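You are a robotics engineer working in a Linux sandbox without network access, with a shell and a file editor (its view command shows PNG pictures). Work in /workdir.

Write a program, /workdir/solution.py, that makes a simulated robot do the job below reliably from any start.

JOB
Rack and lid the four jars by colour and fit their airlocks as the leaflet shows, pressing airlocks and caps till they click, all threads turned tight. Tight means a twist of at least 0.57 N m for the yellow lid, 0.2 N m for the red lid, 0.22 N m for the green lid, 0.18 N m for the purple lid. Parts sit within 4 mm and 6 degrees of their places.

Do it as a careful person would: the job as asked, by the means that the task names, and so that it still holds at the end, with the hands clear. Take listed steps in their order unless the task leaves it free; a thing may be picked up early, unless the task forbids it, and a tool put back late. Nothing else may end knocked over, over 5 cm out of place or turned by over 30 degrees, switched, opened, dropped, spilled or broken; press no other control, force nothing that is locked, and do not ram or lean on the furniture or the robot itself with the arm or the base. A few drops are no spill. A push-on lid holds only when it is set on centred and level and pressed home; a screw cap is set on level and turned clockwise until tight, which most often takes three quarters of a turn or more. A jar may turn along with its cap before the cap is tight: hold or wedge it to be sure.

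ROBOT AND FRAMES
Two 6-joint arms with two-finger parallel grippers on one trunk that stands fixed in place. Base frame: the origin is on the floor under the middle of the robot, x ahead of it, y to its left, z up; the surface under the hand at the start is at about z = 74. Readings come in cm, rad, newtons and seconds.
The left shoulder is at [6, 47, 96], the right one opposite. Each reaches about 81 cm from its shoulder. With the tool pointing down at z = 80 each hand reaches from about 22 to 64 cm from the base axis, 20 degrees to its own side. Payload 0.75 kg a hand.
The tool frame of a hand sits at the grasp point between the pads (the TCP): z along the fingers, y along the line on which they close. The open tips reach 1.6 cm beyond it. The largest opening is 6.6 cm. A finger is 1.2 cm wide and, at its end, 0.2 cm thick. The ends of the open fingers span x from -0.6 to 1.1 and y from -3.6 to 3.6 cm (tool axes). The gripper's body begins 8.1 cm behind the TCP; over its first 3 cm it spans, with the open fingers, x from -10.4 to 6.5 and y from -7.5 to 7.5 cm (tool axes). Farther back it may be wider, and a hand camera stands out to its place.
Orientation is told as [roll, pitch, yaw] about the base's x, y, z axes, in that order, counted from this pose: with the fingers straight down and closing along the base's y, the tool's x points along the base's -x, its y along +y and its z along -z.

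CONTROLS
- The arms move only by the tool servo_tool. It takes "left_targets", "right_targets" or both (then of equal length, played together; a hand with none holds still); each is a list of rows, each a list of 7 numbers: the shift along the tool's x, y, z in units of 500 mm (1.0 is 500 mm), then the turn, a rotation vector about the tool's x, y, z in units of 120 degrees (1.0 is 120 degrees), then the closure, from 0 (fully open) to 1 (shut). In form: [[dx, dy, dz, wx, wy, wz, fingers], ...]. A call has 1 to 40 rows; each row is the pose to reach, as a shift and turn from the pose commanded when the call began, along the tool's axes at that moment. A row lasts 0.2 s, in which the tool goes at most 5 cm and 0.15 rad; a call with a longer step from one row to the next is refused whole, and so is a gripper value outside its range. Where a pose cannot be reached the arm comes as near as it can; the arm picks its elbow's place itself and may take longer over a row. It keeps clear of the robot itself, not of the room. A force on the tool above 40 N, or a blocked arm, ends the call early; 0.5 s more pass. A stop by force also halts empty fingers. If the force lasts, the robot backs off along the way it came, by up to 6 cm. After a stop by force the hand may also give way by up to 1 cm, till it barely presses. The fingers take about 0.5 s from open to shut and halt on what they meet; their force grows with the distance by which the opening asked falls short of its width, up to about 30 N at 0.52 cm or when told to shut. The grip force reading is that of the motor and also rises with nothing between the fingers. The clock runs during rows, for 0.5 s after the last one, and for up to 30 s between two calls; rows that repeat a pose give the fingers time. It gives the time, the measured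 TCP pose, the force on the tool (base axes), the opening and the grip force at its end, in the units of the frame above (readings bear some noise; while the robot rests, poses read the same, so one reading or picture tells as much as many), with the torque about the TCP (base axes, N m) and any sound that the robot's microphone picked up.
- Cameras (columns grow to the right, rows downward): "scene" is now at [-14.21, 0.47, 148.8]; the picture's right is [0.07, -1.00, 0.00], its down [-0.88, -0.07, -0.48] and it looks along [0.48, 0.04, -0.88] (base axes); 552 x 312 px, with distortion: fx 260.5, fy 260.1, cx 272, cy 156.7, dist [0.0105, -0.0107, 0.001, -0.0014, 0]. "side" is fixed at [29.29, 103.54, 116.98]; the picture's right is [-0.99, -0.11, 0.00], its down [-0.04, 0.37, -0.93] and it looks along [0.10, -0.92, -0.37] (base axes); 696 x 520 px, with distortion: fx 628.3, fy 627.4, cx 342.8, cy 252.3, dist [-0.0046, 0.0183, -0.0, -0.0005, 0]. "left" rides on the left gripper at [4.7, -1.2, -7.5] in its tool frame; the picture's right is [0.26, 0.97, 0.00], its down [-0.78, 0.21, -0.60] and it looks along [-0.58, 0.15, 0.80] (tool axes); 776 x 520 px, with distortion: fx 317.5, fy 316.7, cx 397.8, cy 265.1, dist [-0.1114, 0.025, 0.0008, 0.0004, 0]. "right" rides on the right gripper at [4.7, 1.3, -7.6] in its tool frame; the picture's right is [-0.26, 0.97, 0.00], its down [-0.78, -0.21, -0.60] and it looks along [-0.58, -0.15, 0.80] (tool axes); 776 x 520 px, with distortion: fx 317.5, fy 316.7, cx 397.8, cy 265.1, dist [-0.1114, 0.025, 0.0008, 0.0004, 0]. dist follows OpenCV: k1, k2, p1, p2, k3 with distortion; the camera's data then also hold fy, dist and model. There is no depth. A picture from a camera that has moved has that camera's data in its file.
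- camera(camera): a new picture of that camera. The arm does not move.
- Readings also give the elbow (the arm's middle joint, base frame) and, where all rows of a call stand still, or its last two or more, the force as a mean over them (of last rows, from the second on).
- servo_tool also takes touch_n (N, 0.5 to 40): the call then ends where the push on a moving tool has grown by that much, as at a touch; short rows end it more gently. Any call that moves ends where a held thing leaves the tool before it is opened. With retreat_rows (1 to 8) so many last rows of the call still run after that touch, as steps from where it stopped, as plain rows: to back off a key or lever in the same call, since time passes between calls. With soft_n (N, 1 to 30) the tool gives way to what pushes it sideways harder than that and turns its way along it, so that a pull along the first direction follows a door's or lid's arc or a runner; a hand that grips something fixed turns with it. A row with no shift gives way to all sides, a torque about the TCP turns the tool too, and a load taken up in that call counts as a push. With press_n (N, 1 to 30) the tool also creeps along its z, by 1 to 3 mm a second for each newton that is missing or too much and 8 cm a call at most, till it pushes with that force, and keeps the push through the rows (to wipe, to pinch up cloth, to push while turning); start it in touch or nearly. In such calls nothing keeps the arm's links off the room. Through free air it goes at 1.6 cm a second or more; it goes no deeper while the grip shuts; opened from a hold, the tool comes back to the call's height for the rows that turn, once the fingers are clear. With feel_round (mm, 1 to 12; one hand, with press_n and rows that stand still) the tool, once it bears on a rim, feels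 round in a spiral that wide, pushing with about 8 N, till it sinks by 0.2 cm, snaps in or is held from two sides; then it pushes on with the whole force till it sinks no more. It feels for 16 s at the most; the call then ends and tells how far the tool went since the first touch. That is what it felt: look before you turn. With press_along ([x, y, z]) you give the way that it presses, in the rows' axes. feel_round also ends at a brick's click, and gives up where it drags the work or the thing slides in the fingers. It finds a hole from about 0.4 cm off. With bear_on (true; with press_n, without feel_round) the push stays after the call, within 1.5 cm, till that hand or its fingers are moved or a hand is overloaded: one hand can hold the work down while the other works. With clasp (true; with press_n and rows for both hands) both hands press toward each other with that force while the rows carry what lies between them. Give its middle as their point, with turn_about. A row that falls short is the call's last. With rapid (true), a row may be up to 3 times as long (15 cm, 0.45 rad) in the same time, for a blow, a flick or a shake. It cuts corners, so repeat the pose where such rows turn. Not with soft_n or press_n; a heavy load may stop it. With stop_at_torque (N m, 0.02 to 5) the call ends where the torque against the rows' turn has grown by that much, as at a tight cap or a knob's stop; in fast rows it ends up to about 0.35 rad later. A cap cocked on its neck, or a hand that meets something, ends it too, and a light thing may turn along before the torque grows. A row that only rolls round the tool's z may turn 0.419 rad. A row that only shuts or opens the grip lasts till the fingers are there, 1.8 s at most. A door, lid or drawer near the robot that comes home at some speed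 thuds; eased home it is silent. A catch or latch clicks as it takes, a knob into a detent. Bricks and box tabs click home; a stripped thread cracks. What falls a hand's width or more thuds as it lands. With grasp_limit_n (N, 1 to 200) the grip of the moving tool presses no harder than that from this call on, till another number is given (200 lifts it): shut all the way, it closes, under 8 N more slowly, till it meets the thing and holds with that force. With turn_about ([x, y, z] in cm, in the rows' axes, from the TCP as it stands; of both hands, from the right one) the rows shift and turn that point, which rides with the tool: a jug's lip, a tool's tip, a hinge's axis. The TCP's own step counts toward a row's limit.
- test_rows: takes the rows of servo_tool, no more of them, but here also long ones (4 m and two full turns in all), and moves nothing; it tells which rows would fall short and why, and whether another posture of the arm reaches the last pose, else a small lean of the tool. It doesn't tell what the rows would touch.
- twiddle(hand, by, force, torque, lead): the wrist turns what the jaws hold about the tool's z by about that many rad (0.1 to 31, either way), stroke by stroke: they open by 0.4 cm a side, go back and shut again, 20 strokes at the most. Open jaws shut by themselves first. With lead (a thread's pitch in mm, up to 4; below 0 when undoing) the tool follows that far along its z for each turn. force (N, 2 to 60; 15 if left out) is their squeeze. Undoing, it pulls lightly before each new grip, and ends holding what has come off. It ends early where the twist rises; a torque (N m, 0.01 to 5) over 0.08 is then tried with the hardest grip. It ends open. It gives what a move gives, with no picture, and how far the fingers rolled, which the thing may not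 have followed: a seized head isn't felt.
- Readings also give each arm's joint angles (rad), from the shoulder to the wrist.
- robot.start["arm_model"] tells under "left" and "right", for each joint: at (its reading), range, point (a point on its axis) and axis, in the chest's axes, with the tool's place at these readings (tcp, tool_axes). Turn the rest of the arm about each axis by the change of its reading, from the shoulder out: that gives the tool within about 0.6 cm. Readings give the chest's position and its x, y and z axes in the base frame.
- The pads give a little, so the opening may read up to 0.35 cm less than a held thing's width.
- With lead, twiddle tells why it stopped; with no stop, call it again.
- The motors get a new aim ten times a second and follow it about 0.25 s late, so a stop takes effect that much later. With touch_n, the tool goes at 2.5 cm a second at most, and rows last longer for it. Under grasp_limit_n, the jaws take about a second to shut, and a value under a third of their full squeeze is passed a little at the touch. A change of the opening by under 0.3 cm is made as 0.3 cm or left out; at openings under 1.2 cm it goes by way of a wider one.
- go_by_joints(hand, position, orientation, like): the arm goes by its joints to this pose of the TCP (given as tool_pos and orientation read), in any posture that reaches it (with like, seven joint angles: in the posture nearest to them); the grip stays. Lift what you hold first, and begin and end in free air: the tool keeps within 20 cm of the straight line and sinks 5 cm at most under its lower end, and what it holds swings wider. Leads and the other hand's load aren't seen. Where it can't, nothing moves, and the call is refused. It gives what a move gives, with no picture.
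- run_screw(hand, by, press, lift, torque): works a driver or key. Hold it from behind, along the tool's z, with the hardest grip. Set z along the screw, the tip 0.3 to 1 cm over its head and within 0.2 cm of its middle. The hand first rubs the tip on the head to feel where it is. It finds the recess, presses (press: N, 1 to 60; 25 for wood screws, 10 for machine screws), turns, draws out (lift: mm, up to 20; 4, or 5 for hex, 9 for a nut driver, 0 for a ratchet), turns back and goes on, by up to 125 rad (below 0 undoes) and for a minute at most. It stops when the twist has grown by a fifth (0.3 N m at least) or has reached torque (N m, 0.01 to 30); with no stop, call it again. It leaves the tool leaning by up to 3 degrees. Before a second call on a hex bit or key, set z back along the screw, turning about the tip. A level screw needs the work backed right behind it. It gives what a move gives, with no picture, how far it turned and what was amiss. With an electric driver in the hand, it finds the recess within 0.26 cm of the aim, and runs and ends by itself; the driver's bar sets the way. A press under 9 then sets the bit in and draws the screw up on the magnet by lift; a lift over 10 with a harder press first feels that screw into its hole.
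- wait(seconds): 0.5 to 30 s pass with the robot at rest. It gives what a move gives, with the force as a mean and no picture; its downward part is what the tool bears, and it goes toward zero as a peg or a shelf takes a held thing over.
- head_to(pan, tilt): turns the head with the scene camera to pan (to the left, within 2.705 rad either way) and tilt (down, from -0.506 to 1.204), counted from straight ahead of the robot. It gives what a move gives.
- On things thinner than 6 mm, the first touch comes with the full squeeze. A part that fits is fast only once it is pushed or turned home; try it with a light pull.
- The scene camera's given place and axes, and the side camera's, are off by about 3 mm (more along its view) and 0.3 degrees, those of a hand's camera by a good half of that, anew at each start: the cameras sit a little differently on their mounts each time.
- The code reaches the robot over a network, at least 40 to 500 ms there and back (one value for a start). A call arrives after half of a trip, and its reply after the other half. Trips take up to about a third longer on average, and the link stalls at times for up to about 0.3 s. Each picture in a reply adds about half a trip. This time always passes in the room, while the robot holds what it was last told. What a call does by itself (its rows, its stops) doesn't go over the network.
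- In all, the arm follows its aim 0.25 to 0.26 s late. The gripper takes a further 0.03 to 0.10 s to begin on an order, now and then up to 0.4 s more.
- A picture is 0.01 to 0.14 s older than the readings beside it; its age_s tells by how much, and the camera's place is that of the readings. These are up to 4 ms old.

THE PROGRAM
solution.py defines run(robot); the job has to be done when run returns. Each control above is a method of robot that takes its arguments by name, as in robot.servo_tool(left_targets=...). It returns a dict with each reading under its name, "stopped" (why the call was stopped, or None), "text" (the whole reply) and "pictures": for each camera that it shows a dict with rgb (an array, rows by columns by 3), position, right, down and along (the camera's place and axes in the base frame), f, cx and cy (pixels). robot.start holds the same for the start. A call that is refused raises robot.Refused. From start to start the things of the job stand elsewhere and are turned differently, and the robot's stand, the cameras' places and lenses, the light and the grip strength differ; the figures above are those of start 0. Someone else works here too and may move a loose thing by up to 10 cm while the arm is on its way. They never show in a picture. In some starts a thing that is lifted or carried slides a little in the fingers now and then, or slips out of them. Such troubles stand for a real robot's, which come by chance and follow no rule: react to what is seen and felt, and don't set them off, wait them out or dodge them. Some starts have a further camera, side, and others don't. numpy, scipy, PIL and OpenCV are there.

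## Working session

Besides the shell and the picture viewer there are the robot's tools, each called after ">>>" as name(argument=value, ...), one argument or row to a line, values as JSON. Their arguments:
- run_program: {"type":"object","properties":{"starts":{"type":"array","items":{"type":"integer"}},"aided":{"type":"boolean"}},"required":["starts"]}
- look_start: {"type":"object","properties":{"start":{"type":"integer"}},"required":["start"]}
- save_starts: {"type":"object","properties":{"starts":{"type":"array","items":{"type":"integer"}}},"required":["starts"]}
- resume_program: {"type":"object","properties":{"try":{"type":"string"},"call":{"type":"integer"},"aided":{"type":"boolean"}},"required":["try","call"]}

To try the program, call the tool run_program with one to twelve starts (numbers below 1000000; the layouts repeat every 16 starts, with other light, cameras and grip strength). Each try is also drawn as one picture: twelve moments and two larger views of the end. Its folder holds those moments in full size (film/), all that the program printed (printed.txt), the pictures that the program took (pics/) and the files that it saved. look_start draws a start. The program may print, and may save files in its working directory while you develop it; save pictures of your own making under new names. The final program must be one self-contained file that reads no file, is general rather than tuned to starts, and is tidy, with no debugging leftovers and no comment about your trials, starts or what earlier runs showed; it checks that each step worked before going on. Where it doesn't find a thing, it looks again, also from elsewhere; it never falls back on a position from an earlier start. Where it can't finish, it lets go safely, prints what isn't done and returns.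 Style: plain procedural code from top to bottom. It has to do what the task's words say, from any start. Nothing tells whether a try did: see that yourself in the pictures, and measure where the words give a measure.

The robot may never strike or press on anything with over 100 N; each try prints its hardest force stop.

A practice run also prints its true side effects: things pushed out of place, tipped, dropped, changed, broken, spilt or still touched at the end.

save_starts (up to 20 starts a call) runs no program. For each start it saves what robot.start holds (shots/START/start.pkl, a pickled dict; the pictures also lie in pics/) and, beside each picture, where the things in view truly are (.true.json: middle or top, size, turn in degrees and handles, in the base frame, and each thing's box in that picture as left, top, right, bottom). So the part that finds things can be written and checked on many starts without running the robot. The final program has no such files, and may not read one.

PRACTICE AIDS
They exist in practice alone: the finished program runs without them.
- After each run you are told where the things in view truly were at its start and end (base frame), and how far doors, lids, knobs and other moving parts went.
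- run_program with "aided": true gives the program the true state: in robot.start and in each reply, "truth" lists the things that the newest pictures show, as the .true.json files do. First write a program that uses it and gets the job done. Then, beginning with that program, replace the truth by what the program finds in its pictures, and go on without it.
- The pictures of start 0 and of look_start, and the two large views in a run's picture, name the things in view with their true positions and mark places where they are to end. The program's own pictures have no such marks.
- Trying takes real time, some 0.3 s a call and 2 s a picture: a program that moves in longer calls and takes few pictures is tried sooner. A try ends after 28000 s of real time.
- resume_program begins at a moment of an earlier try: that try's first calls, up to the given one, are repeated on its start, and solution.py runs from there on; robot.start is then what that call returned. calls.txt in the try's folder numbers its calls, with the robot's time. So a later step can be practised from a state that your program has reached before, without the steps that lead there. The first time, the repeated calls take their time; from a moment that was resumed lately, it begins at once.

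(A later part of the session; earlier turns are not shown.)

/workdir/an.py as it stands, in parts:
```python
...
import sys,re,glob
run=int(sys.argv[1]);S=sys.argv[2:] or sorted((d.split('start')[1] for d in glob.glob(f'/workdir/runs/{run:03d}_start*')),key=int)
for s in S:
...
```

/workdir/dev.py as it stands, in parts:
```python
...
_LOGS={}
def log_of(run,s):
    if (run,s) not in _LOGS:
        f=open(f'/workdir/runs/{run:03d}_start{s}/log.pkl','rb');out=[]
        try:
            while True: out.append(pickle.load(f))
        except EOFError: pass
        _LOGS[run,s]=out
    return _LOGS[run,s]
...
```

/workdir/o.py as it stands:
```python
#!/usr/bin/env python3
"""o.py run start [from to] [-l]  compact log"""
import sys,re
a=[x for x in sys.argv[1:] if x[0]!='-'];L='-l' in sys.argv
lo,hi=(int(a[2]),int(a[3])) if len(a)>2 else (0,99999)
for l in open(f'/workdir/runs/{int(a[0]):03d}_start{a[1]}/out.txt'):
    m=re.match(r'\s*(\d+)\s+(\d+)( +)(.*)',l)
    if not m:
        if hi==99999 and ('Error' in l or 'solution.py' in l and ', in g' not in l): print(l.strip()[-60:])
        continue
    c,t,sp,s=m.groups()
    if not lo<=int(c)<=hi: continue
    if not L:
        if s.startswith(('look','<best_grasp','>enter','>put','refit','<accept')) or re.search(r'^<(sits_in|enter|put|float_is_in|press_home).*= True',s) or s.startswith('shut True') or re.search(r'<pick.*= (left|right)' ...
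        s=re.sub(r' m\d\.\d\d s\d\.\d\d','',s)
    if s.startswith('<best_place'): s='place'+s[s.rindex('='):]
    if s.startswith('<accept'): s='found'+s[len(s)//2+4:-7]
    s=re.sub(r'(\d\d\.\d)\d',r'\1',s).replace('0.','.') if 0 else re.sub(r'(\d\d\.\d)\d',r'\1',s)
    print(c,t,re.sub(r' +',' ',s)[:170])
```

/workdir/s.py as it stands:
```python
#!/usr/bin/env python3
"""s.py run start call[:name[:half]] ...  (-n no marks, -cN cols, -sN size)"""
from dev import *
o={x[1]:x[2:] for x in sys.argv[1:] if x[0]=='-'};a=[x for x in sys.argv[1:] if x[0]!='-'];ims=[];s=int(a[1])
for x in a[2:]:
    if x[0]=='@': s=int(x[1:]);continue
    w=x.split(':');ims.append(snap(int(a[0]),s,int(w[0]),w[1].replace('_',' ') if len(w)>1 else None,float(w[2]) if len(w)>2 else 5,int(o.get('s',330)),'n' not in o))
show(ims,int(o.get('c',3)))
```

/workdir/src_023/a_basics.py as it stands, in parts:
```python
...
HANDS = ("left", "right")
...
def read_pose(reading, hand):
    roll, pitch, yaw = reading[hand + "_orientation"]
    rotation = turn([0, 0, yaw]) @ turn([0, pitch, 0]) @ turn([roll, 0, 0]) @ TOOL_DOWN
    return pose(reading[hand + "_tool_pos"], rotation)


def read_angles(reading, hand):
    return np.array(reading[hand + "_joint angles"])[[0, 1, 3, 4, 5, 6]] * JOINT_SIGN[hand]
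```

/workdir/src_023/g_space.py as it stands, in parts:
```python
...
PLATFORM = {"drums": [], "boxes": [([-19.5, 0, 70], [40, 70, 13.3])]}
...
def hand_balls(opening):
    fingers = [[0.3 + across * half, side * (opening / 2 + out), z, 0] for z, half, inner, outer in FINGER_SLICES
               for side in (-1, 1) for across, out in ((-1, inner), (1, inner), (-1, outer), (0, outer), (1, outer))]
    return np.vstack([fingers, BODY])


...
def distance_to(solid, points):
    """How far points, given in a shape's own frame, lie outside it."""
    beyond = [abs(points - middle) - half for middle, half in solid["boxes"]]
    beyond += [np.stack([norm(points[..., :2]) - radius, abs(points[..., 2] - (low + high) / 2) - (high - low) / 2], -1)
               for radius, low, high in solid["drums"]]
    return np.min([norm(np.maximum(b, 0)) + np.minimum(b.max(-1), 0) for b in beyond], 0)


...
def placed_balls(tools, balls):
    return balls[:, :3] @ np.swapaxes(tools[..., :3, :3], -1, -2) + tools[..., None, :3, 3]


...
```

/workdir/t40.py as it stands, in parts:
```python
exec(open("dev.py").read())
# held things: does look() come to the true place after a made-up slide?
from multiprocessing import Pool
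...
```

View /workdir/runs/023_start402/film.png

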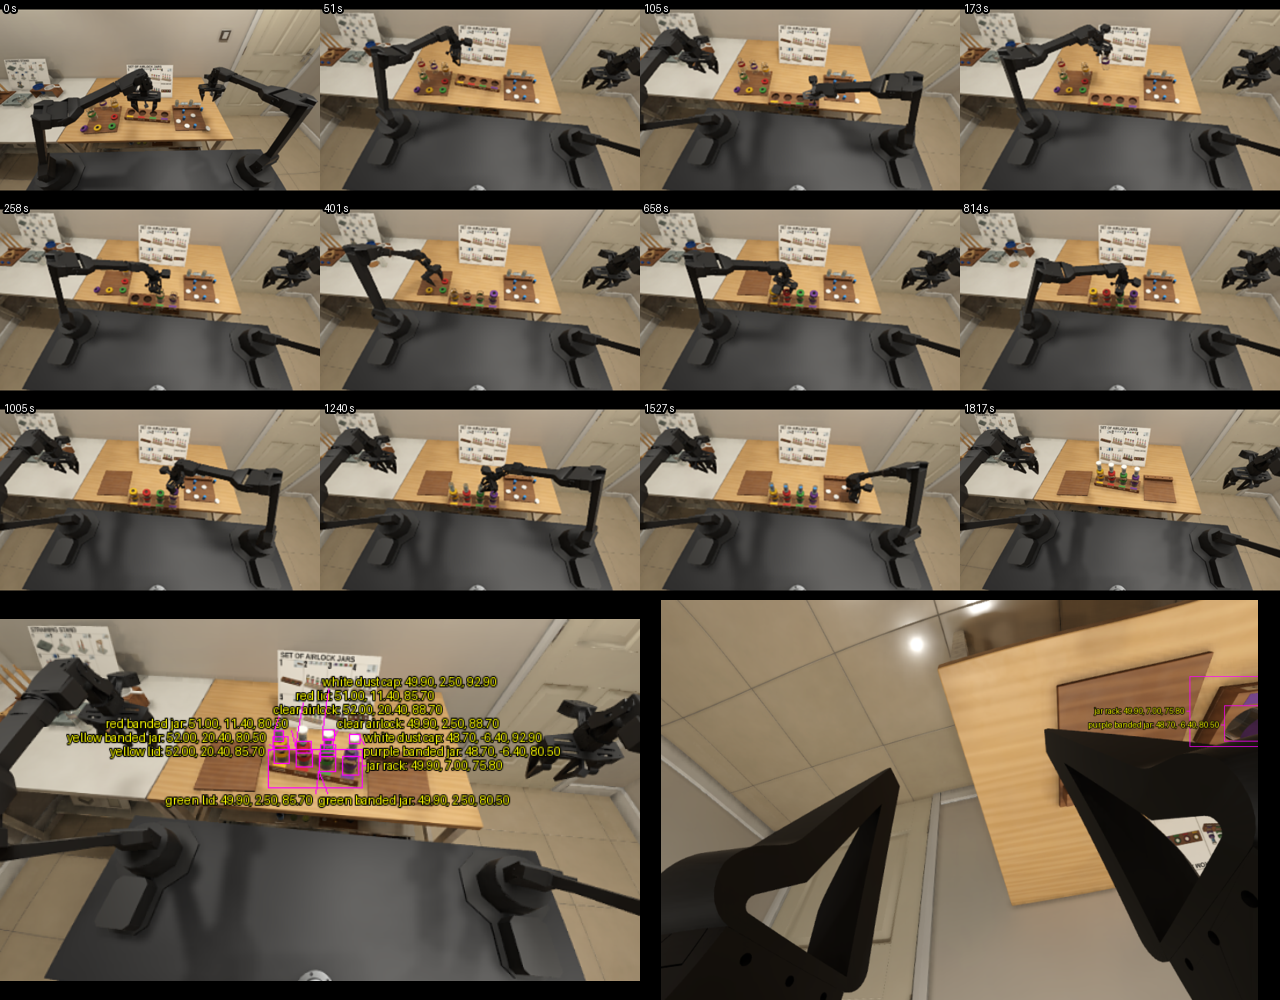

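```bash
cd /workdir && ./o.py 23 400 895 935 -l | cut -c1-260; cat src/f_motion.py src/g_space.py
```

```text
896 1549 look r rack m0.96
900 1553 look l rack m0.00
901 1553 look r rack m0.00
907 1563 !! stopped in row 2 (left hand): the arm was blocked (hand on the robot's body); the commanded pose is now the measured one [] [[1.8, -3.5, -3.4], [-1.1, -1.4, -3.2]]
907 1564 <follow = False
907 1564 <travel left (34.2,26.5,95.3) = False
907 1564 <go_to_see left (40.9,21.7,79.8) 26 28 0 = False
912 1574 look l rack m0.74
912 1574 >slide_rack (41.6,12.7,75.8) 1
916 1584 look l rack m0.56
920 1593 look r rack m0.95
924 1601 look l rack m0.59
925 1601 look r rack m0.95
933 1622 look l rack m0.76
934 1625 END [None, None, None, None] real 2088 cpu 123
934 1625 rack(40.9,12.6,75.8) t0 m0.76 s0.50 None
934 1625 board(39.8,44.4,74.5) t0 m0.99 s0.29 None
934 1625 holder(39.8,-21.4,74.4) t0 m0.00 s0.00 None
934 1625 yellow lid(40.4,26.0,85.5) t1 m0.87 s0.72 err(0.01,-0.14,-0.12) T0 yellow jar
934 1625 red lid(41.1,17.0,85.6) t1 m0.74 s0.71 err(0.11,-0.04,-0.11) T0 red jar
934 1625 green lid(41.8,8.12,85.6) t1 m0.22 s0.18 err(0.10,-0.01,-0.09) T0 green jar
934 1625 purple lid(42.4,-0.90,85.6) t0 m0.00 s0.00 purple jar
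934 1625 yellow jar(40.4,26.1,80.4) t0 m0.78 s0.53 err(0.02,-0.12,-0.04) T0 rack
934 1625 red jar(41.1,17.1,80.4) t0 m0.77 s0.56 err(0.14,-0.02,-0.02) T0 rack
934 1625 green jar(41.8,8.14,80.4) t0 m0.00 s0.00 err(0.11,0.01,-0.01) T0 rack
934 1625 purple jar(42.4,-0.91,80.5) t0 m0.95 s0.26 err(0.03,0.06,0.00) T0 rack
934 1625 float 1(41.0,17.0,90.0) t0 m0.00 s0.00 err(-0.23,-0.04,-0.13) T0 airlock 3
934 1625 float 2(41.7,8.08,90.1) t0 m0.00 s0.00 err(-0.23,-0.04,-0.08) T0 airlock 4
934 1625 float 3(40.4,26.0,90.0) t0 m0.00 s0.00 err(0.30,-0.15,-0.13) T0 airlock 1
934 1625 float 4(42.3,-0.90,90.1) t0 m0.00 s0.00 err(0.17,0.37,-0.06) T0 airlock 2
934 1625 airlock 1(40.4,26.0,88.6) t0 m0.83 s0.34 err(0.00,-0.15,-0.08) T0 yellow lid
934 1625 airlock 2(42.4,-0.90,88.7) t0 m0.00 s0.00 err(-0.02,0.07,-0.01) T0 purple lid
934 1625 airlock 3(41.0,17.0,88.6) t0 m0.85 s0.35 red lid
934 1625 airlock 4(41.7,8.08,88.6) t0 m0.79 s0.05 green lid
934 1625 cap 1(42.3,-0.90,92.8) t0 m0.00 s0.00 airlock 2
934 1625 cap 2(40.4,26.0,92.8) t0 m0.87 s1.00 err(0.00,-0.13,-0.05) T0 airlock 1
934 1625 cap 3(41.7,8.08,92.8) t0 m0.98 s0.28 airlock 4
934 1625 cap 4(41.1,17.0,92.8) t0 m0.89 s1.00 err(0.10,-0.06,-0.07) T0 airlock 3


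# ---------------------------------------------------------------- moving
# The joints are soft springs with friction. Their torques tell how far each lags behind its command,
# so commands are led ahead by what friction and a wanted push will take.

STIFFNESS = np.array([180.0, 143.0, 280.0, 55.0, 110.0, 30.0])
FRICTION = np.array([0.38, 2.2, 1.55, 0.11, 0.33, 0.06])
UNBORNE = np.array([0.0, 0.45, 0.15, 0.0, 0.0, 0.0])
SAG = np.array([0.0, 0.002, 0.0015, 0.008, 0.008, 0.0])
FULL_OPENING = 6.6


def push_torques(hand, angles, push):
    """The joint torques with which the tool pushes down by so many N."""
    return -push * jacobian(hand, angles)[2] / 100


def motor_torques(hand):
    angles, push = ARM[hand]["angles"], ARM[hand]["push"]
    _, points, axes = arm_chain(hand, angles)
    force, moment = ROBOT["reading"][hand + "_ft_force"] - push * UP, ROBOT["reading"][hand + "_wrist_torque"]
    return push_torques(hand, angles, push) - np.cross(axes, points[4] - points) @ force / 100 - axes @ moment


def command_for(hand, angles, torques):
    return tool_at(hand, angles + torques / STIFFNESS - SAG * gravity_load(hand, angles))


def spring_torques(hand):
    """The joint torques that the lag behind the command tells."""
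    angles = ARM[hand]["angles"]
    return np.nan_to_num(angles_for(hand, ARM[hand]["command"]) - angles + SAG * gravity_load(hand, angles)) * STIFFNESS


def reckon_command(hand, added_doubt):
    """Blends the command as it was sent with the one that the torques tell."""
    arm = ARM[hand]
    felt = command_for(hand, arm["angles"], motor_torques(hand))
    doubt = arm["doubt"] + added_doubt
    gain = doubt / (doubt + (300 if arm["push"] or arm["bound"] else 1))
    arm.update(command=nudged(arm["command"], gain * step_between(arm["command"], felt)), doubt=doubt * (1 - gain))


def send_commands(commands, **options):
    """One servo call for one hand or both; steps that are too long are split. False if it was stopped."""
    rows = {hand: [ARM[hand]["command"]] for hand in commands}
    for poses in zip(*commands.values()):
        steps = [step_between(rows[hand][-1], command) for hand, command in zip(commands, poses)]
        parts = int(max(max(norm(step[:3]) / 4.8, norm(step[3:]) / 0.145) for step in steps)) + 1
        for hand, step in zip(commands, steps):
            rows[hand] += [nudged(rows[hand][-1], step * (i + 1) / parts) for i in range(parts)]
    for hand, poses in rows.items():
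        options[hand + "_targets"] = [[*map(float, np.r_[step[:3, 3] / 50, turn_vector(step[:3, :3]) / (120 * DEG)]),
                                       ARM[hand]["closure"]] for step in inverse(poses[0]) @ poses[1:41]]
    reading = ROBOT["robot"].servo_tool(**options)
    ROBOT["heard"] += reading["text"]
    take_reading(reading)
    for hand, poses in rows.items():
        moved = step_between(poses[0], poses[-1])
        ARM[hand]["command"] = poses[:41][-1]
        reckon_command(hand, 0.4 + (norm(moved[:3]) / 15) ** 2 + norm(moved[3:]) ** 2)
    if reading["stopped"]:
        for hand in HANDS:
            ARM[hand]["push"] = 0.0
            reckon_command(hand, 1e6)
    return not reading["stopped"]


def commands_along(hand, path, pushes):
    """Commanded poses that lead the soft arm along true joint angles while it pushes down so hard."""
    last = ARM[hand]["angles"]
    side = np.clip((spring_torques(hand) + UNBORNE) / FRICTION, -1, 1) * (ARM[hand]["push"] == 0)
    commands = []
    for angles, push in zip(path, pushes):
        motor = angles - joint_error(hand, angles)
        side = np.clip(side + (motor - last) / 0.0015, -1, 1)
        torques = push_torques(hand, angles, push) if push else side * FRICTION - UNBORNE
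        commands.append(command_for(hand, motor, torques))
        last = motor
    return commands + [commands[-1] if pushes[-1] else command_for(hand, last, -UNBORNE)]


def follow(paths, rest=1, push=0.0):
    """Leads the hands along paths of true joint angles. False if that is impossible or was stopped."""
    if any(np.isnan(path).any() for path in paths.values()):
        return False
    count = max(len(path) for path in paths.values()) + rest
    commands = {}
    for hand, path in paths.items():
        pushes = ARM[hand]["push"] + (push - ARM[hand]["push"]) * ramp(np.arange(count), -1, min(3, count - 1))
        commands[hand] = np.array(commands_along(hand, list(path) + [path[-1]] * (count - len(path)), pushes))
        ARM[hand]["push"] = push
    return all(send_commands({hand: poses[rows] for hand, poses in commands.items()})
               for rows in np.array_split(np.arange(count + 1), count // 24 + 1))


def goal_angles(hand, tools):
    """The true joint angles at which the hand truly has these poses."""
    return angles_for(hand, inverse(base_error(hand)) @ tools)


def line_path(hand, start, end, speed):
    """Joint angles along a straight line at about this many cm a second."""
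    step = step_between(start, end)
    count = int(max(norm(step[:3]) / (0.2 * speed), norm(step[3:]) / min(0.1, 0.025 * speed))) + 1
    return goal_angles(hand, np.array([nudged(start, step * (i + 1) / count) for i in range(count)]))


def go_straight(hand, goal, speed=10.0, rest=1, push=0.0):
    return follow({hand: line_path(hand, ARM[hand]["tool"], goal, speed)}, rest, push)


def settle(hand, goal, within=0.08, tries=3):
    """Repeats small corrections till the hand rests at the goal; a joint that stays short is led further."""
    lead, before, most = 0.0, 0.0, 0.8 * FRICTION / STIFFNESS
    for _ in range(tries):
        miss = step_between(ARM[hand]["tool"], goal)
        if norm(miss[:3] * [1, 1, 0.5]) < within and norm(miss[3:]) < 0.15 * within:
            break
        short = goal_angles(hand, goal) - true_angles(hand)
        lead, before = np.clip(lead + 0.8 * short, -most, most) * (short * before > 0), short
        follow({hand: line_path(hand, ARM[hand]["tool"], goal, 3.0) + lead}, 2)


def set_opening(hand, opening):
    ARM[hand]["closure"] = float(np.clip(1 - opening / FULL_OPENING, 0, 1))
    send_commands({hand: [ARM[hand]["command"]]})


def joint_path(hand, start, end, speed=18.0):
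    probes = [tool_at(hand, start + (end - start) * s) for s in np.linspace(0, 1, 7)]
    steps = np.array([step_between(a, b) for a, b in zip(probes, probes[1:])])
    count = int(6 * max(norm(steps[:, :3]).max() / (0.2 * speed), norm(steps[:, 3:]).max() / 0.12)) + 1
    return start + (end - start) * np.c_[np.r_[0.3, 1:count + 1] / count]


# ---------------------------------------------------------------- keeping clear
# A hand is a set of balls: x, y, z in its tool frame, and radius.

BODY = np.array([[x, y, -9.6, 2.3] for x in (-1.5, 1.5) for y in (-6, -3, 0, 3, 6)]
                + [[5.4, y, -8.4, 2.0] for y in (-1.3, 1.3)]
                + [[0, 0, -13, 3.9], [0, 0, -16.5, 3.9], [0, 0, -20, 4.5], [-4.5, 0, -13.5, 2.6], [-8, 0, -12.8, 3.8]])
FINGER_SLICES = np.array([[1.7, 0.55, 0.0, 0.3], [0.7, 0.85, 0.1, 0.7], [-0.5, 1.2, 0.2, 1.2], [-2.0, 1.5, 0.35, 1.8],
                          [-3.6, 1.9, 0.5, 2.4], [-5.2, 2.4, 0.65, 3.1], [-7.0, 2.2, 0.75, 3.4]])
PLATFORM = {"drums": [], "boxes": [([-19.5, 0, 70], [40, 70, 13.3])]}
ENOUGH_ROOM = 2.5


def hand_balls(opening):
    fingers = [[0.3 + across * half, side * (opening / 2 + out), z, 0] for z, half, inner, outer in FINGER_SLICES
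               for side in (-1, 1) for across, out in ((-1, inner), (1, inner), (-1, outer), (0, outer), (1, outer))]
    return np.vstack([fingers, BODY])


def surface_points(kind):
    angle = np.arange(12) * np.pi / 6
    points = [np.c_[radius * np.cos(angle), radius * np.sin(angle), 0 * angle + z]
              for radius, low, high in SHAPES[kind]["drums"] for z in np.linspace(low, high, int((high - low) / 2) + 2)]
    for middle, half in SHAPES[kind]["boxes"]:
        points += [np.linspace(a, b, int(norm(b - a)) + 1) for z in (0.5 - half[2], half[2])
                   for a, b, _ in rectangle_sides(middle + z * UP, *half[:2])]
    return np.vstack(points)


def distance_to(solid, points):
    """How far points, given in a shape's own frame, lie outside it."""
    beyond = [abs(points - middle) - half for middle, half in solid["boxes"]]
    beyond += [np.stack([norm(points[..., :2]) - radius, abs(points[..., 2] - (low + high) / 2) - (high - low) / 2], -1)
               for radius, low, high in solid["drums"]]
    return np.min([norm(np.maximum(b, 0)) + np.minimum(b.max(-1), 0) for b in beyond], 0)


def room_around(points, radii, ignore=()):
    """For each set of balls, the least distance to the furniture and to the things at rest."""
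    room = np.full(points.shape[:-1], ENOUGH_ROOM) + radii
    solids = [(SHAPES[thing["kind"]], thing["pose"]) for thing in known_things()
              if thing["name"] not in ignore and not hand_holding(thing)]
    for solid, frame in solids + FURNITURE + [(PLATFORM, np.eye(4))]:
        reach = np.hypot(solid.get("radius", np.inf), solid.get("half", 0)) + room
        near = (abs(points[..., 1] - frame[1, 3]) < reach) & (abs(points[..., 0] - frame[0, 3]) < reach)
        if near.any():
            room[near] = np.minimum(room[near], distance_to(solid, to_inner(frame, points[near])))
    return (room - radii).min(-1)


def placed_balls(tools, balls):
    return balls[:, :3] @ np.swapaxes(tools[..., :3, :3], -1, -2) + tools[..., None, :3, 3]


def clearance(tools, balls, ignore=()):
    points = placed_balls(tools, balls)
    return np.minimum(room_around(points, balls[:, 3], ignore), (points[..., 2] - balls[:, 3]).min(-1) - TABLE_Z)


def laden_balls(hand):
    loads = [to_outer(inverse(ARM[hand]["tool"]) @ thing["pose"], surface_points(thing["kind"]))
             for thing in known_things() if hand_holding(thing) == hand]
    return np.vstack([hand_balls(ARM[hand]["opening"])] + [np.c_[load, np.zeros(len(load))] for load in loads])


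def posture_cost(hand, tools):
    """How awkward each pose is for the arm; infinite where it can't be held."""
    angles = goal_angles(hand, tools)
    stretch = norm(tools[..., :3, 3] - 19.98 * tools[..., :3, 2] - SHOULDER[hand])
    fold = angles[..., 4] - 0.6 * np.minimum(np.cos(angles[..., 5]), 0)
    fine = ((angles > JOINT_LOW + 0.22) & (angles < JOINT_HIGH - [0.1, 0.07, 0.1, 0.7, 0.2, 0.22])).all(-1)
    fine &= (angles[..., 4] > 0.36) & (stretch < 58.7) & (fold < 2.2)
    cost = (np.maximum(stretch - 51, 0) / 3.5) ** 2 + 2 * ramp(-angles[..., 4], -0.65, -0.36)
    return np.where(fine, cost + 0.06 * angles[..., 5] ** 2, np.inf)


def pointing(heading, tilt):
    """The tool's axes when it points down, leant by tilt toward the heading, its camera on the near side."""
    return turn([0, 0, heading]) @ turn([0, -tilt, 0]) @ TOOL_DOWN


def spare_room(tools, ends, balls):
    """How much more room than wanted the hand has at each pose; near a way's ends it may be as tight as there."""
    wanted = (clearance(ends, balls) - 0.3 + 0.25 * norm(tools[..., None, :3, 3] - ends[:, :3, 3])).min(-1)
    return clearance(tools, balls) - np.minimum(wanted, 2.0)


def raised(hand, tool, height, balls):
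    """A handy pose at this height to which the way up from the tool's pose is clear."""
    inward = unit((SHOULDER[hand] - tool[:3, 3]) * [1, 1, 0])
    shifts = np.array([(height - tool[2, 3]) * UP + back * inward + side * np.cross(UP, inward)
                       for back in (0, -3, 2, 4, 7, 11, 16, 22) for side in (0, -4, 4, -9, 9)])
    ways = np.array([[shifted(tool, share * shift) for share in np.linspace(0.1, 1, 8)] for shift in shifts])
    awkward = np.minimum(posture_cost(hand, ways), 200)
    cramped = -np.minimum(spare_room(ways, tool[None], balls).min(1), 0)
    return ways[np.argmin(0.4 * norm(shifts[:, :2]) + awkward[:, -1] + 0.2 * awkward.mean(1) + 20 * cramped), -1]


def route_through(hand, stops, speed):
    """A path that goes straight up and down, as far as the wrist allows, and by the joints in between."""
    legs = []
    for number, (start, end) in enumerate(zip(stops, stops[1:])):
        line = line_path(hand, start, end, 0.8 * speed)
        keeps_line = len(stops) > 2 and number != 1 and (line[:, 4] > 0.3).all()
        legs.append(line if keeps_line else joint_path(hand, goal_angles(hand, start), goal_angles(hand, end), speed))
    return np.vstack(legs)


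def travel(hand, goal, speed=18.0):
    """Moves to the goal by the lowest route that keeps clear of everything."""
    ends, balls, tried = np.array([ARM[hand]["tool"], goal]), laden_balls(hand), []
    for rise in (None, 0, 3, 6, 10, 14, 19):
        tops = [] if rise is None else [raised(hand, end, ends[:, 2, 3].max() + rise, balls) for end in ends]
        stops = np.array([ends[0], *tops, goal])
        if not np.isnan(goal_angles(hand, stops)).any():
            path = route_through(hand, stops, speed)
            tools = np.array([base_error(hand) @ tool_at(hand, angles)
                              for angles in np.r_[path, (path[1:] + path[:-1]) / 2]])
            tried.append((spare_room(tools, ends, balls).min(), stops))
            if tried[-1][0] >= 0:
                break
    margin, stops = max(tried, key=lambda route: route[0], default=(-np.inf, None))
    return margin > -1.2 and follow({hand: route_through(hand, stops, speed if margin > -0.2 else speed / 2)})


def park(hand):
    side = np.sign(SHOULDER[hand][1])
    spot = pose([28, 50 * side, 105], pointing(0, 0.1))
    return norm(ARM[hand]["tool"][:3, 3] - spot[:3, 3]) < 6 or travel(hand, spot, 22)


def go_to_see(hand, point, distance, slant=25, swing=0):
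    """Puts the hand's camera so far from the point; it looks down at about this slant and swing, in degrees."""
    bearing = np.arctan2(*(point - SHOULDER[hand])[1::-1])
    turns = np.array([[a, b] for a in range(-90, 91, 15) for b in range(-20, 51, 10)])
    spot = ARM[hand]["mount"][:3, 3] * [1, 0, 1] + distance * np.array([-0.28, 0, 0.96])
    tools = np.array([pose(point, pointing(bearing + a * DEG, b * DEG)) @ pose(-spot) for a, b in turns])
    cost = posture_cost(hand, tools) + (((turns - [swing, slant - 16]) / [25, 12]) ** 2).sum(1)
    cost += 40 * (ENOUGH_ROOM - clearance(tools, laden_balls(hand)))
    return cost.min() < 60 and park(OTHER[hand]) and travel(hand, tools[np.argmin(cost)])
```

```bash
cd /workdir && export OMP_NUM_THREADS=1; ./o.py 23 400 884 903 -l | cut -c1-200; python3 - <<'E'
import sys
sys.argv=['x']
exec(open("dev.py").read())
L=log_of(23,400)
for r in L:
    if r[1] in('servo_tool',) and 888<=r[0]<=912:
        d=r[3];h='left';print(r[0],[ (k[0],len(v)) for k,v in r[2].items()],d.get('t'),d.get(h+'_tool_pos'),d.get(h+'_orientation'),d.get(h+'_ft_force'),d.get(h+'_grip_width'),read_angles(d,h),'R',d['right_tool_pos'],[(x['centre'],x['yaw']) for x in d.get('truth',[]) if 'rack' in x['name']])
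E
./s.py 23 400 892 900 901 -c3
```

```text
884 1523 !! None ['heard: snap'] [[0.7, 0.9, -0.3], [0.3, -2.3, 15.0]]
885 1527 <press_home right cap 1(33.0,-2.17,92.8) t0 m0.88 s0.72 @airlock 2(32.8,-2.08,92.9) t0 = True
888 1530 look r cap 1(32.8,-2.19,92.9) t0 m0.95 s1.00 rack m0.90
888 1530 <sits_in cap 1(32.8,-2.19,92.9) t0 m0.95 s1.00 @airlock 2(32.8,-2.08,92.9) t0 0.93 = True
888 1530 >slide_rack (41.6,12.7,75.8) 1
892 1538 look l rack m0.83
896 1549 look r rack m0.96
900 1553 look l rack m0.00
901 1553 look r rack m0.00
889 [('l', 1)] 1531.5 [27.59, 50.56, 105.1] [0.026, -0.08, -0.016] [-1.3, -0.5, -1.5] 0.72 [ 0.15 -0.52  2.09  0.01  1.49  0.17] R [31.89, -3.08, 100.08] [([31.7, 11.9, 75.8], -88.0)]
890 [('l', 13)] 1535.1 [24.83, 36.41, 104.82] [-0.108, 0.323, 1.145] [9.3, -0.4, 5.0] 0.72 [-0.2  -0.53  2.14 -0.34  1.5  -1.34] R [31.9, -3.06, 100.15] [([31.7, 11.9, 75.8], -88.0)]
891 [('l', 13)] 1538.3 [23.0, 28.12, 81.56] [0.009, 0.429, 1.363] [-0.6, 0.6, 2.4] 0.72 [-0.52  0.03  2.59 -0.86  0.56 -1.13] R [31.93, -3.05, 100.22] [([31.7, 11.9, 75.8], -88.0)]
893 [('r', 1)] 1539.8 [23.0, 28.09, 81.57] [0.007, 0.431, 1.363] [-0.4, 0.6, 2.3] 0.72 [-0.52  0.03  2.59 -0.86  0.56 -1.13] R [31.93, -3.05, 100.25] [([31.7, 11.9, 75.8], -88.0)]
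894 [('r', 20)] 1544.8 [23.0, 28.1, 81.56] [0.007, 0.431, 1.363] [-0.1, -0.4, 2.4] 0.72 [-0.52  0.03  2.59 -0.86  0.56 -1.13] R [28.81, -7.83, 106.0] [([31.7, 11.9, 75.8], -88.0)]
895 [('r', 19)] 1549.2 [23.0, 28.1, 81.55] [0.007, 0.431, 1.363] [0.1, 0.4, 2.4] 0.72 [-0.52  0.03  2.59 -0.86  0.56 -1.12] R [24.61, -5.22, 80.85] [([31.7, 11.9, 75.8], -88.0)]
897 [('l', 7), ('r', 7)] 1551.2 [22.86, 28.26, 77.79] [0.004, 0.433, 1.355] [2.4, -2.6, 6.1] 0.72 [-0.52  0.2   2.61 -1.14  0.46 -0.79] R [24.54, -5.31, 77.24] [([31.7, 11.9, 75.8], -88.0)]
898 [('l', 22), ('r', 22)] 1552.2 [22.86, 28.41, 77.5] [0.014, 0.429, 1.362] [-9.4, 3.3, 4.7] 0.72 [-0.51  0.21  2.61 -1.14  0.46 -0.79] R [25.49, -5.25, 76.83] [([31.7, 11.9, 75.8], -88.0)]
899 [('l', 15), ('r', 15)] 1553.0 [22.89, 28.4, 77.5] [0.014, 0.429, 1.362] [-8.0, 2.9, 5.0] 0.72 [-0.51  0.21  2.61 -1.14  0.46 -0.79] R [25.44, -5.21, 76.85] [([31.7, 11.9, 75.8], -88.0)]
902 [('l', 20)] 1554.4 [22.92, 28.39, 77.53] [0.012, 0.429, 1.361] [-7.3, 2.1, 5.0] 0.72 [-0.51  0.21  2.61 -1.14  0.46 -0.79] R [25.43, -5.21, 76.83] [([31.7, 11.9, 75.8], -88.0)]
903 [('l', 1)] 1556.5 [22.96, 28.3, 77.54] [0.005, 0.435, 1.353] [1.0, -1.0, 2.0] 6.6 [-0.51  0.21  2.61 -1.16  0.46 -0.77] R [25.39, -5.2, 76.81] [([32.5, 11.5, 75.8], -91.0)]
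904 [('r', 19)] 1557.3 [22.96, 28.31, 77.53] [0.005, 0.435, 1.353] [0.7, -0.7, 1.0] 6.6 [-0.51  0.21  2.61 -1.16  0.46 -0.77] R [25.38, -5.2, 76.78] [([32.5, 11.5, 75.8], -91.0)]
905 [('r', 1)] 1558.5 [22.96, 28.31, 77.53] [0.005, 0.435, 1.353] [0.0, -0.8, 1.2] 6.6 [-0.51  0.21  2.61 -1.16  0.46 -0.77] R [25.02, -5.05, 76.8] [([33.6, 11.6, 75.8], -87.0)]
906 [('r', 19)] 1562.9 [22.95, 28.32, 77.53] [0.005, 0.435, 1.355] [1.0, -0.7, 1.4] 6.6 [-0.51  0.21  2.61 -1.16  0.46 -0.77] R [25.83, -49.27, 103.91] [([34.6, 11.5, 75.8], -84.0)]
907 [('l', 22)] 1563.8 [23.08, 28.19, 77.48] [0.0, 0.436, 1.349] [1.8, -3.5, -3.4] 6.6 [-0.51  0.21  2.61 -1.17  0.46 -0.76] R [25.83, -49.26, 103.9] [([34.6, 11.5, 75.8], -84.0)]
908 [('l', 20)] 1568.4 [27.6, 50.3, 104.9] [0.035, -0.078, -0.01] [-0.6, -1.1, -3.2] 6.6 [ 0.13 -0.52  2.1   0.02  1.48  0.14] R [25.84, -49.26, 103.93] [([34.6, 11.5, 75.8], -84.0)]
911 [('l', 16)] 1574.0 [25.86, 18.38, 95.47] [0.021, -0.363, 0.255] [-1.2, 3.7, -3.1] 6.6 [-1.17  0.    1.98  0.4   1.16 -1.59] R [25.84, -49.25, 103.94] [([34.6, 11.5, 75.8], -84.0)]
```

View /workdir/v/a.png

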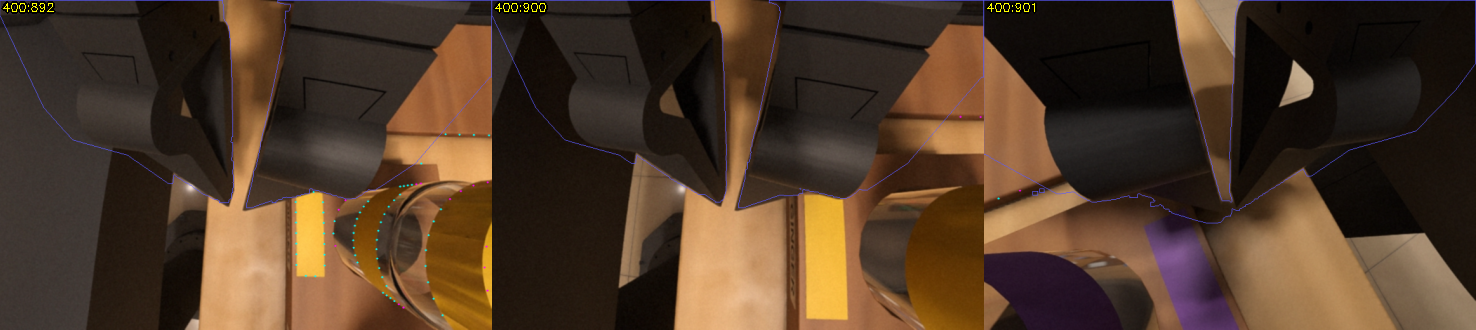

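```bash
cd /workdir && export OMP_NUM_THREADS=1; cat > t65.py <<'E'
exec(open("dev.py").read())
import re,collections
L=log_of(23,400)
for r in L:
    if r[1] in('servo_tool',) and r[0] in (897,898,899,902,904,907,908):
        print(r[0],[l[:420] for l in r[3]['text'].split('\n') if not re.match(r'(left_|right_|t:|chest|head)',l)], r[3]['stopped'])
_LOGS.clear()
for run in (20,23):
  for d in sorted(glob.glob(f'runs/{run:03d}_start*')):
    s=int(d.split('start')[1]);L=log_of(run,s);out=[]
    for r in L:
        if r[1]=='servo_tool':
            x=[l for l in r[3]['text'].split('\n') if not re.match(r'(left_|right_|t:|chest|head|heard)',l) and l.strip()]
            x=[re.sub(r'[\d.]+','#',l)[:70] for l in x]
            x=[l for l in x if 'held thing' not in l]
            out+=[(l,r[0]) for l in x]
    C=collections.defaultdict(list)
    for l,c in out: C[l].append(c)
    print(run,s,{l:c for l,c in C.items() if len(c)<50})
    _LOGS.clear()
E
python3 t65.py
```

```text
897 ["left hand out of reach, approached as far as the arm can: row 5 (row 5: the arm would meet the robot's body; short by 0.3 cm and 0.0 rad)", "left joints allow a turn about the tool's z of: [0.0, -0.524]", "right joints allow a turn about the tool's z of: [0.349, -0.175]"] None
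898 ["left hand out of reach, approached as far as the arm can: row 2 (row 2: the arm would meet the robot's body; short by 0.7 cm and 0.0 rad)", "left joints allow a turn about the tool's z of: [0.0, -0.698]", "right joints allow a turn about the tool's z of: [0.349, -5.76]"] None
899 ["left hand out of reach, approached as far as the arm can: row 1 (row 1: the arm would meet the robot's body; short by 3.2 cm and 0.017 rad)", "right hand out of reach, approached as far as the arm can: row 1 (row 1: the arm would meet the robot's body; short by 2.8 cm and 0.0 rad)", "left joints allow a turn about the tool's z of: [0.0, -0.698]", "right joints allow a turn about the tool's z of: [0.349, 0.0]"] None
902 ["left hand out of reach, approached as far as the arm can: row 1 (row 1: the arm would meet the robot's body; short by 3.9 cm and 0.07 rad)", "left joints allow a turn about the tool's z of: [0.0, -0.698]"] None
904 ["right hand out of reach, approached as far as the arm can: row 1 (row 1: the arm would meet the robot's body; short by 3.5 cm and 0.035 rad)", "right joints allow a turn about the tool's z of: [0.349, 0.0]"] None
907 ["left joints allow a turn about the tool's z of: [0.0, -0.349]", 'stops so far: 1', "stopped in row 2 (left hand): the arm was blocked (hand on the robot's body); the commanded pose is now the measured one"] stopped in row 2 (left hand): the arm was blocked (hand on the robot's body); the commanded pose is now the measured one
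908 ["left joints allow a turn about the tool's z of: [2.793, -3.142]", 'stops so far: 1'] None
20 320 {'left hand out of reach, approached as far as the arm can: row # (row #': [850], "right joints allow a turn about the tool's z of: [#, #]": [850]}
20 321 {'stopped in row # (right hand): the force on the tool passed its limit ': [551]}
20 322 {}
20 323 {'right hand out of reach, approached as far as the arm can: row # (row ': [789], "right joints allow a turn about the tool's z of: [#, #]": [789]}
20 327 {}
20 328 {'stopped in row # (right hand): the force on the tool passed its limit ': [567]}
20 330 {'stopped in row # (right hand): the force on the tool passed its limit ': [791]}
20 331 {}
20 332 {}
20 333 {}
20 334 {}
20 335 {}
23 400 {'left hand out of reach, approached as far as the arm can: row # (row #': [897, 898, 899, 902], 'right hand out of reach, approached as far as the arm can: row # (row ': [899, 904], "right joints allow a turn about the tool's z of: [#, #]": [899, 904, 905], 'stops so far: #': [907, 908, 911, 913, 914, 915, 917, 918, 919, 921, 922, 923, 926, 927, 928, 929, 930, 931, 932, 934], "stopped in row # (left hand): the arm was blocked (hand on the robot's": [907]}
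23 401 {}
23 402 {}
23 403 {}
23 404 {}
23 405 {'left hand out of reach, approached as far as the arm can: row # (row #': [909]}
23 406 {}
23 407 {}
23 408 {'left hand out of reach, approached as far as the arm can: row # (row #': [897]}
23 409 {}
23 410 {}
23 411 {}
```

```bash
cd /workdir && export OMP_NUM_THREADS=1; cat > t66.py <<'E'
exec(open("dev.py").read())
import re,collections
rows=[]
for run in (16,19,20,23):
  for d in sorted(glob.glob(f'runs/{run:03d}_start*')):
    s=int(d.split('start')[1]);L=log_of(run,s);best=[]
    for r in L:
        if r[1]=='servo_tool':
            for h in HANDS:
                T=read_pose(r[3],h);b=hand_balls(r[3][h+'_grip_width']);dist=distance_to(PLATFORM,placed_balls(T,b))-b[:,3]
                m=[l for l in r[3]['text'].split('\n') if l.startswith(h+' hand out of reach')]
                if m: print(run,s,r[0],h,'%.2f'%dist.min(),b[dist.argmin()],T[:3,3],r[3][h+'_orientation'],m[0][60:150])
                else: best.append((round(dist.min(),2),r[0],h,b[dist.argmin()][:3].round(1).tolist(),T[:3,3].round(1).tolist(),r[3][h+'_orientation']))
    print('   ',run,s,min(best))
    _LOGS.clear()
E
python3 t66.py 2>&1 | sed 's/np.float64//'
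```

```text
    16 112 ((-0.23), 739, 'left', [1.5, -6.0, -9.6], [29.4, -17.7, 76.8], [0.031, -0.604, -1.47])
    16 113 ((0.34), 969, 'right', [-2.1, -3.4, -5.2], [24.8, -14.1, 77.6], [0.033, 0.258, -2.96])
    16 114 ((0.21), 887, 'left', [-1.5, 6.0, -9.6], [24.4, 24.7, 77.7], [0.024, 0.447, 1.461])
    16 116 ((-0.45), 797, 'right', [-2.1, 3.4, -5.2], [23.3, -14.6, 77.6], [-0.017, 0.225, 3.129])
16 117 877 left -0.19 [-2.1  3.4 -5.2  0. ] [23.45 35.07 79.  ] [-0.024, 0.344, 1.576] w 4 (row 4: the arm would meet the robot's body; short by 0.5 cm and 0.0 rad)
    16 117 ((-1.55), 40, 'right', [5.4, 1.3, -8.4], [30.4, 4.2, 79.2], [0.026, -0.701, 0.288])
    16 118 ((1.75), 285, 'left', [1.5, 6.0, -9.6], [32.2, 30.1, 77.3], [-0.007, -0.442, 0.764])
    16 119 ((0.26), 884, 'left', [-2.1, -3.4, -5.2], [24.4, 18.3, 77.5], [0.004, 0.225, -2.988])
    16 120 ((-1.58), 42, 'right', [5.4, 1.3, -8.4], [30.6, -2.7, 79.1], [-0.009, -0.729, 0.152])
    16 121 ((-0.14), 809, 'left', [-2.1, 3.4, -5.2], [24.0, 23.0, 77.9], [0.021, 0.283, 3.087])
    16 124 ((-0.16), 754, 'right', [1.5, -6.0, -9.6], [29.6, -33.9, 77.0], [0.001, -0.428, -1.023])
    16 125 ((-0.36), 881, 'left', [-2.1, -3.4, -5.2], [24.1, 16.7, 77.8], [0.042, 0.241, -2.911])
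    16 127 ((-1.18), 935, 'left', [-2.1, -3.4, -5.2], [22.9, 24.7, 77.6], [0.047, 0.236, -3.034])
    19 208 ((-1.29), 1122, 'right', [-2.1, -3.4, -5.2], [22.7, 2.5, 77.3], [0.028, 0.23, -3.072])
    19 210 ((-0.45), 55, 'right', [5.4, 1.3, -8.4], [29.5, -4.6, 78.4], [0.009, -0.354, 0.325])
    19 211 ((0.14), 1239, 'left', [-2.1, -3.4, -5.2], [24.7, 17.3, 77.8], [0.049, 0.241, -2.899])
    19 212 ((0.33), 45, 'right', [5.4, -1.3, -8.4], [29.8, -12.4, 79.0], [0.044, -0.325, -0.091])
    19 213 ((-0.77), 40, 'right', [5.4, 1.3, -8.4], [31.2, 4.1, 79.1], [0.028, -0.703, 0.279])
    19 214 ((-0.18), 852, 'left', [-2.1, 3.4, -5.2], [23.8, 13.1, 77.8], [-0.007, 0.265, 3.108])
    19 215 ((0.92), 932, 'right', [-1.9, -3.7, -7.0], [25.2, -15.9, 77.4], [-0.03, 0.22, -1.717])
    19 217 ((0.72), 862, 'left', [-2.1, 3.4, -5.2], [24.9, 23.0, 77.8], [0.016, 0.285, 3.082])
    19 218 ((0.43), 860, 'left', [-2.1, 3.5, -5.2], [24.5, 23.7, 77.6], [-0.047, 0.265, 3.082])
    19 219 ((-0.06), 1092, 'left', [-2.1, -3.4, -5.2], [24.0, 23.8, 77.7], [0.049, 0.257, -3.079])
    19 220 ((-0.25), 916, 'right', [-2.1, -3.4, -5.2], [24.7, -14.7, 77.8], [-0.026, 0.277, -2.771])
    19 222 ((0.3), 999, 'right', [-2.1, -3.5, -5.2], [24.4, -17.9, 77.6], [0.002, 0.271, -3.082])
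20 320 850 left 0.17 [ 0.3   3.38 -5.2   0.  ] [23.48 28.69 77.71] [0.014, 0.429, 1.353] w 5 (row 5: the arm would meet the robot's body; short by 0.3 cm and 0.0 rad)
    20 320 ((0.08), 718, 'left', [1.5, -6.0, -9.6], [29.5, -17.6, 76.7], [0.028, -0.604, -1.505])
    20 321 ((0.82), 904, 'right', [-1.5, -6.0, -9.6], [24.8, -14.0, 77.8], [0.039, 0.265, -3.135])
    20 322 ((-0.61), 1095, 'left', [-2.1, -3.4, -5.2], [23.4, 24.8, 77.7], [0.011, 0.25, -3.082])
20 323 789 right 6.23 [0.85 3.29 1.7  0.  ] [ 19.45 -51.32  91.27] [0.045, -0.332, 1.187] ow 4 (row 4: the arm would meet the robot's body; short by 0.7 cm and 0.035 rad)
    20 323 ((-0.15), 920, 'left', [-2.1, -3.5, -5.2], [23.8, 16.9, 77.7], [0.052, 0.242, -3.074])
    20 327 ((0.52), 861, 'left', [-2.1, -3.4, -5.2], [24.7, 18.2, 77.7], [0.003, 0.229, -2.985])
    20 328 ((-0.91), 42, 'right', [5.4, 1.3, -8.4], [31.3, -3.8, 79.1], [-0.016, -0.733, 0.164])
    20 330 ((0.14), 899, 'left', [-2.1, 3.4, -5.2], [24.2, 23.5, 77.7], [-0.049, 0.267, 3.093])
    20 331 ((0.17), 921, 'left', [-2.1, -3.4, -5.2], [24.2, 24.1, 77.5], [0.042, 0.248, -3.068])
    20 332 ((-0.46), 856, 'right', [-2.1, -3.4, -5.2], [24.0, -14.8, 77.6], [-0.023, 0.264, -2.95])
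    20 333 ((0.2), 842, 'left', [-2.1, -3.4, -5.2], [24.2, 16.8, 77.8], [0.042, 0.249, -3.088])
    20 334 ((-0.4), 875, 'right', [-2.1, 3.4, -5.2], [23.9, -17.6, 77.8], [-0.003, 0.276, 3.027])
    20 335 ((0.77), 970, 'left', [-2.1, -3.4, -5.2], [25.3, 25.1, 77.8], [0.044, 0.23, -2.873])
23 400 897 left -0.59 [ 0.3   3.46 -5.2   0.  ] [22.86 28.26 77.79] [0.004, 0.433, 1.355] w 5 (row 5: the arm would meet the robot's body; short by 0.3 cm and 0.0 rad)
23 400 898 left -0.56 [ 0.3   3.46 -5.2   0.  ] [22.86 28.41 77.5 ] [0.014, 0.429, 1.362] w 2 (row 2: the arm would meet the robot's body; short by 0.7 cm and 0.0 rad)
23 400 899 left -0.53 [ 0.3   3.46 -5.2   0.  ] [22.89 28.4  77.5 ] [0.014, 0.429, 1.362] w 1 (row 1: the arm would meet the robot's body; short by 3.2 cm and 0.017 rad)
23 400 899 right 0.00 [-1.5 -6.  -9.6  2.3] [25.44 -5.21 76.85] [0.042, 0.23, -1.663] ow 1 (row 1: the arm would meet the robot's body; short by 2.8 cm and 0.0 rad)
23 400 902 left -0.51 [ 0.3   3.46 -5.2   0.  ] [22.92 28.39 77.53] [0.012, 0.429, 1.361] w 1 (row 1: the arm would meet the robot's body; short by 3.9 cm and 0.07 rad)
23 400 904 right -0.07 [-1.5 -6.  -9.6  2.3] [25.38 -5.2  76.78] [0.042, 0.23, -1.661] ow 1 (row 1: the arm would meet the robot's body; short by 3.5 cm and 0.035 rad)
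    23 400 ((-2.69), 906, 'left', [1.8, 5.1, -2.0], [23.0, 28.3, 77.5], [0.005, 0.435, 1.355])
    23 401 ((0.25), 876, 'right', [-2.1, -3.4, -5.2], [24.6, -14.6, 77.4], [-0.016, 0.232, -1.733])
    23 402 ((0.4), 914, 'right', [-2.1, -3.4, -5.2], [24.8, -8.4, 77.8], [0.019, 0.281, -1.703])
    23 403 ((-0.46), 880, 'left', [-2.1, -3.4, -5.2], [24.7, 16.2, 77.8], [0.044, 0.229, -2.557])
    23 404 ((0.16), 889, 'right', [-2.1, -3.4, -5.2], [23.9, -15.2, 77.5], [-0.019, 0.232, 3.14])
23 405 909 left -0.53 [-2.1   3.45 -5.2   0.  ] [23.52 35.11 78.37] [-0.015, 0.348, 1.578] w 5 (row 5: the arm would meet the robot's body; short by 0.6 cm and 0.0 rad)
    23 405 ((-0.27), 40, 'right', [5.4, 1.3, -8.4], [31.8, 4.4, 79.2], [0.019, -0.707, 0.279])
    23 406 ((0.64), 894, 'left', [-2.1, 3.4, -5.2], [25.1, 14.2, 77.8], [-0.004, 0.26, 1.719])
    23 407 ((0.46), 896, 'left', [-2.1, -3.4, -5.2], [24.6, 18.3, 77.6], [-0.006, 0.218, -2.988])
23 408 897 left 0.24 [-1.5  6.  -9.6  2.3] [23.99 28.77 77.94] [-0.005, 0.461, 1.459] w 5 (row 5: the arm would meet the robot's body; short by 0.4 cm and 0.0 rad)
    23 408 ((-0.14), 42, 'right', [5.4, 1.3, -8.4], [31.3, -3.0, 79.0], [-0.016, -0.538, 0.335])
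    23 409 ((0.24), 882, 'left', [-2.1, 3.4, -5.2], [24.4, 23.0, 77.8], [0.017, 0.281, 3.091])
    23 410 ((-0.75), 880, 'left', [-2.1, 3.4, -5.2], [23.3, 23.4, 77.8], [-0.044, 0.267, 3.084])
    23 411 ((-0.42), 887, 'left', [-2.1, -3.4, -5.2], [23.6, 23.8, 77.5], [0.047, 0.249, -3.074])
```

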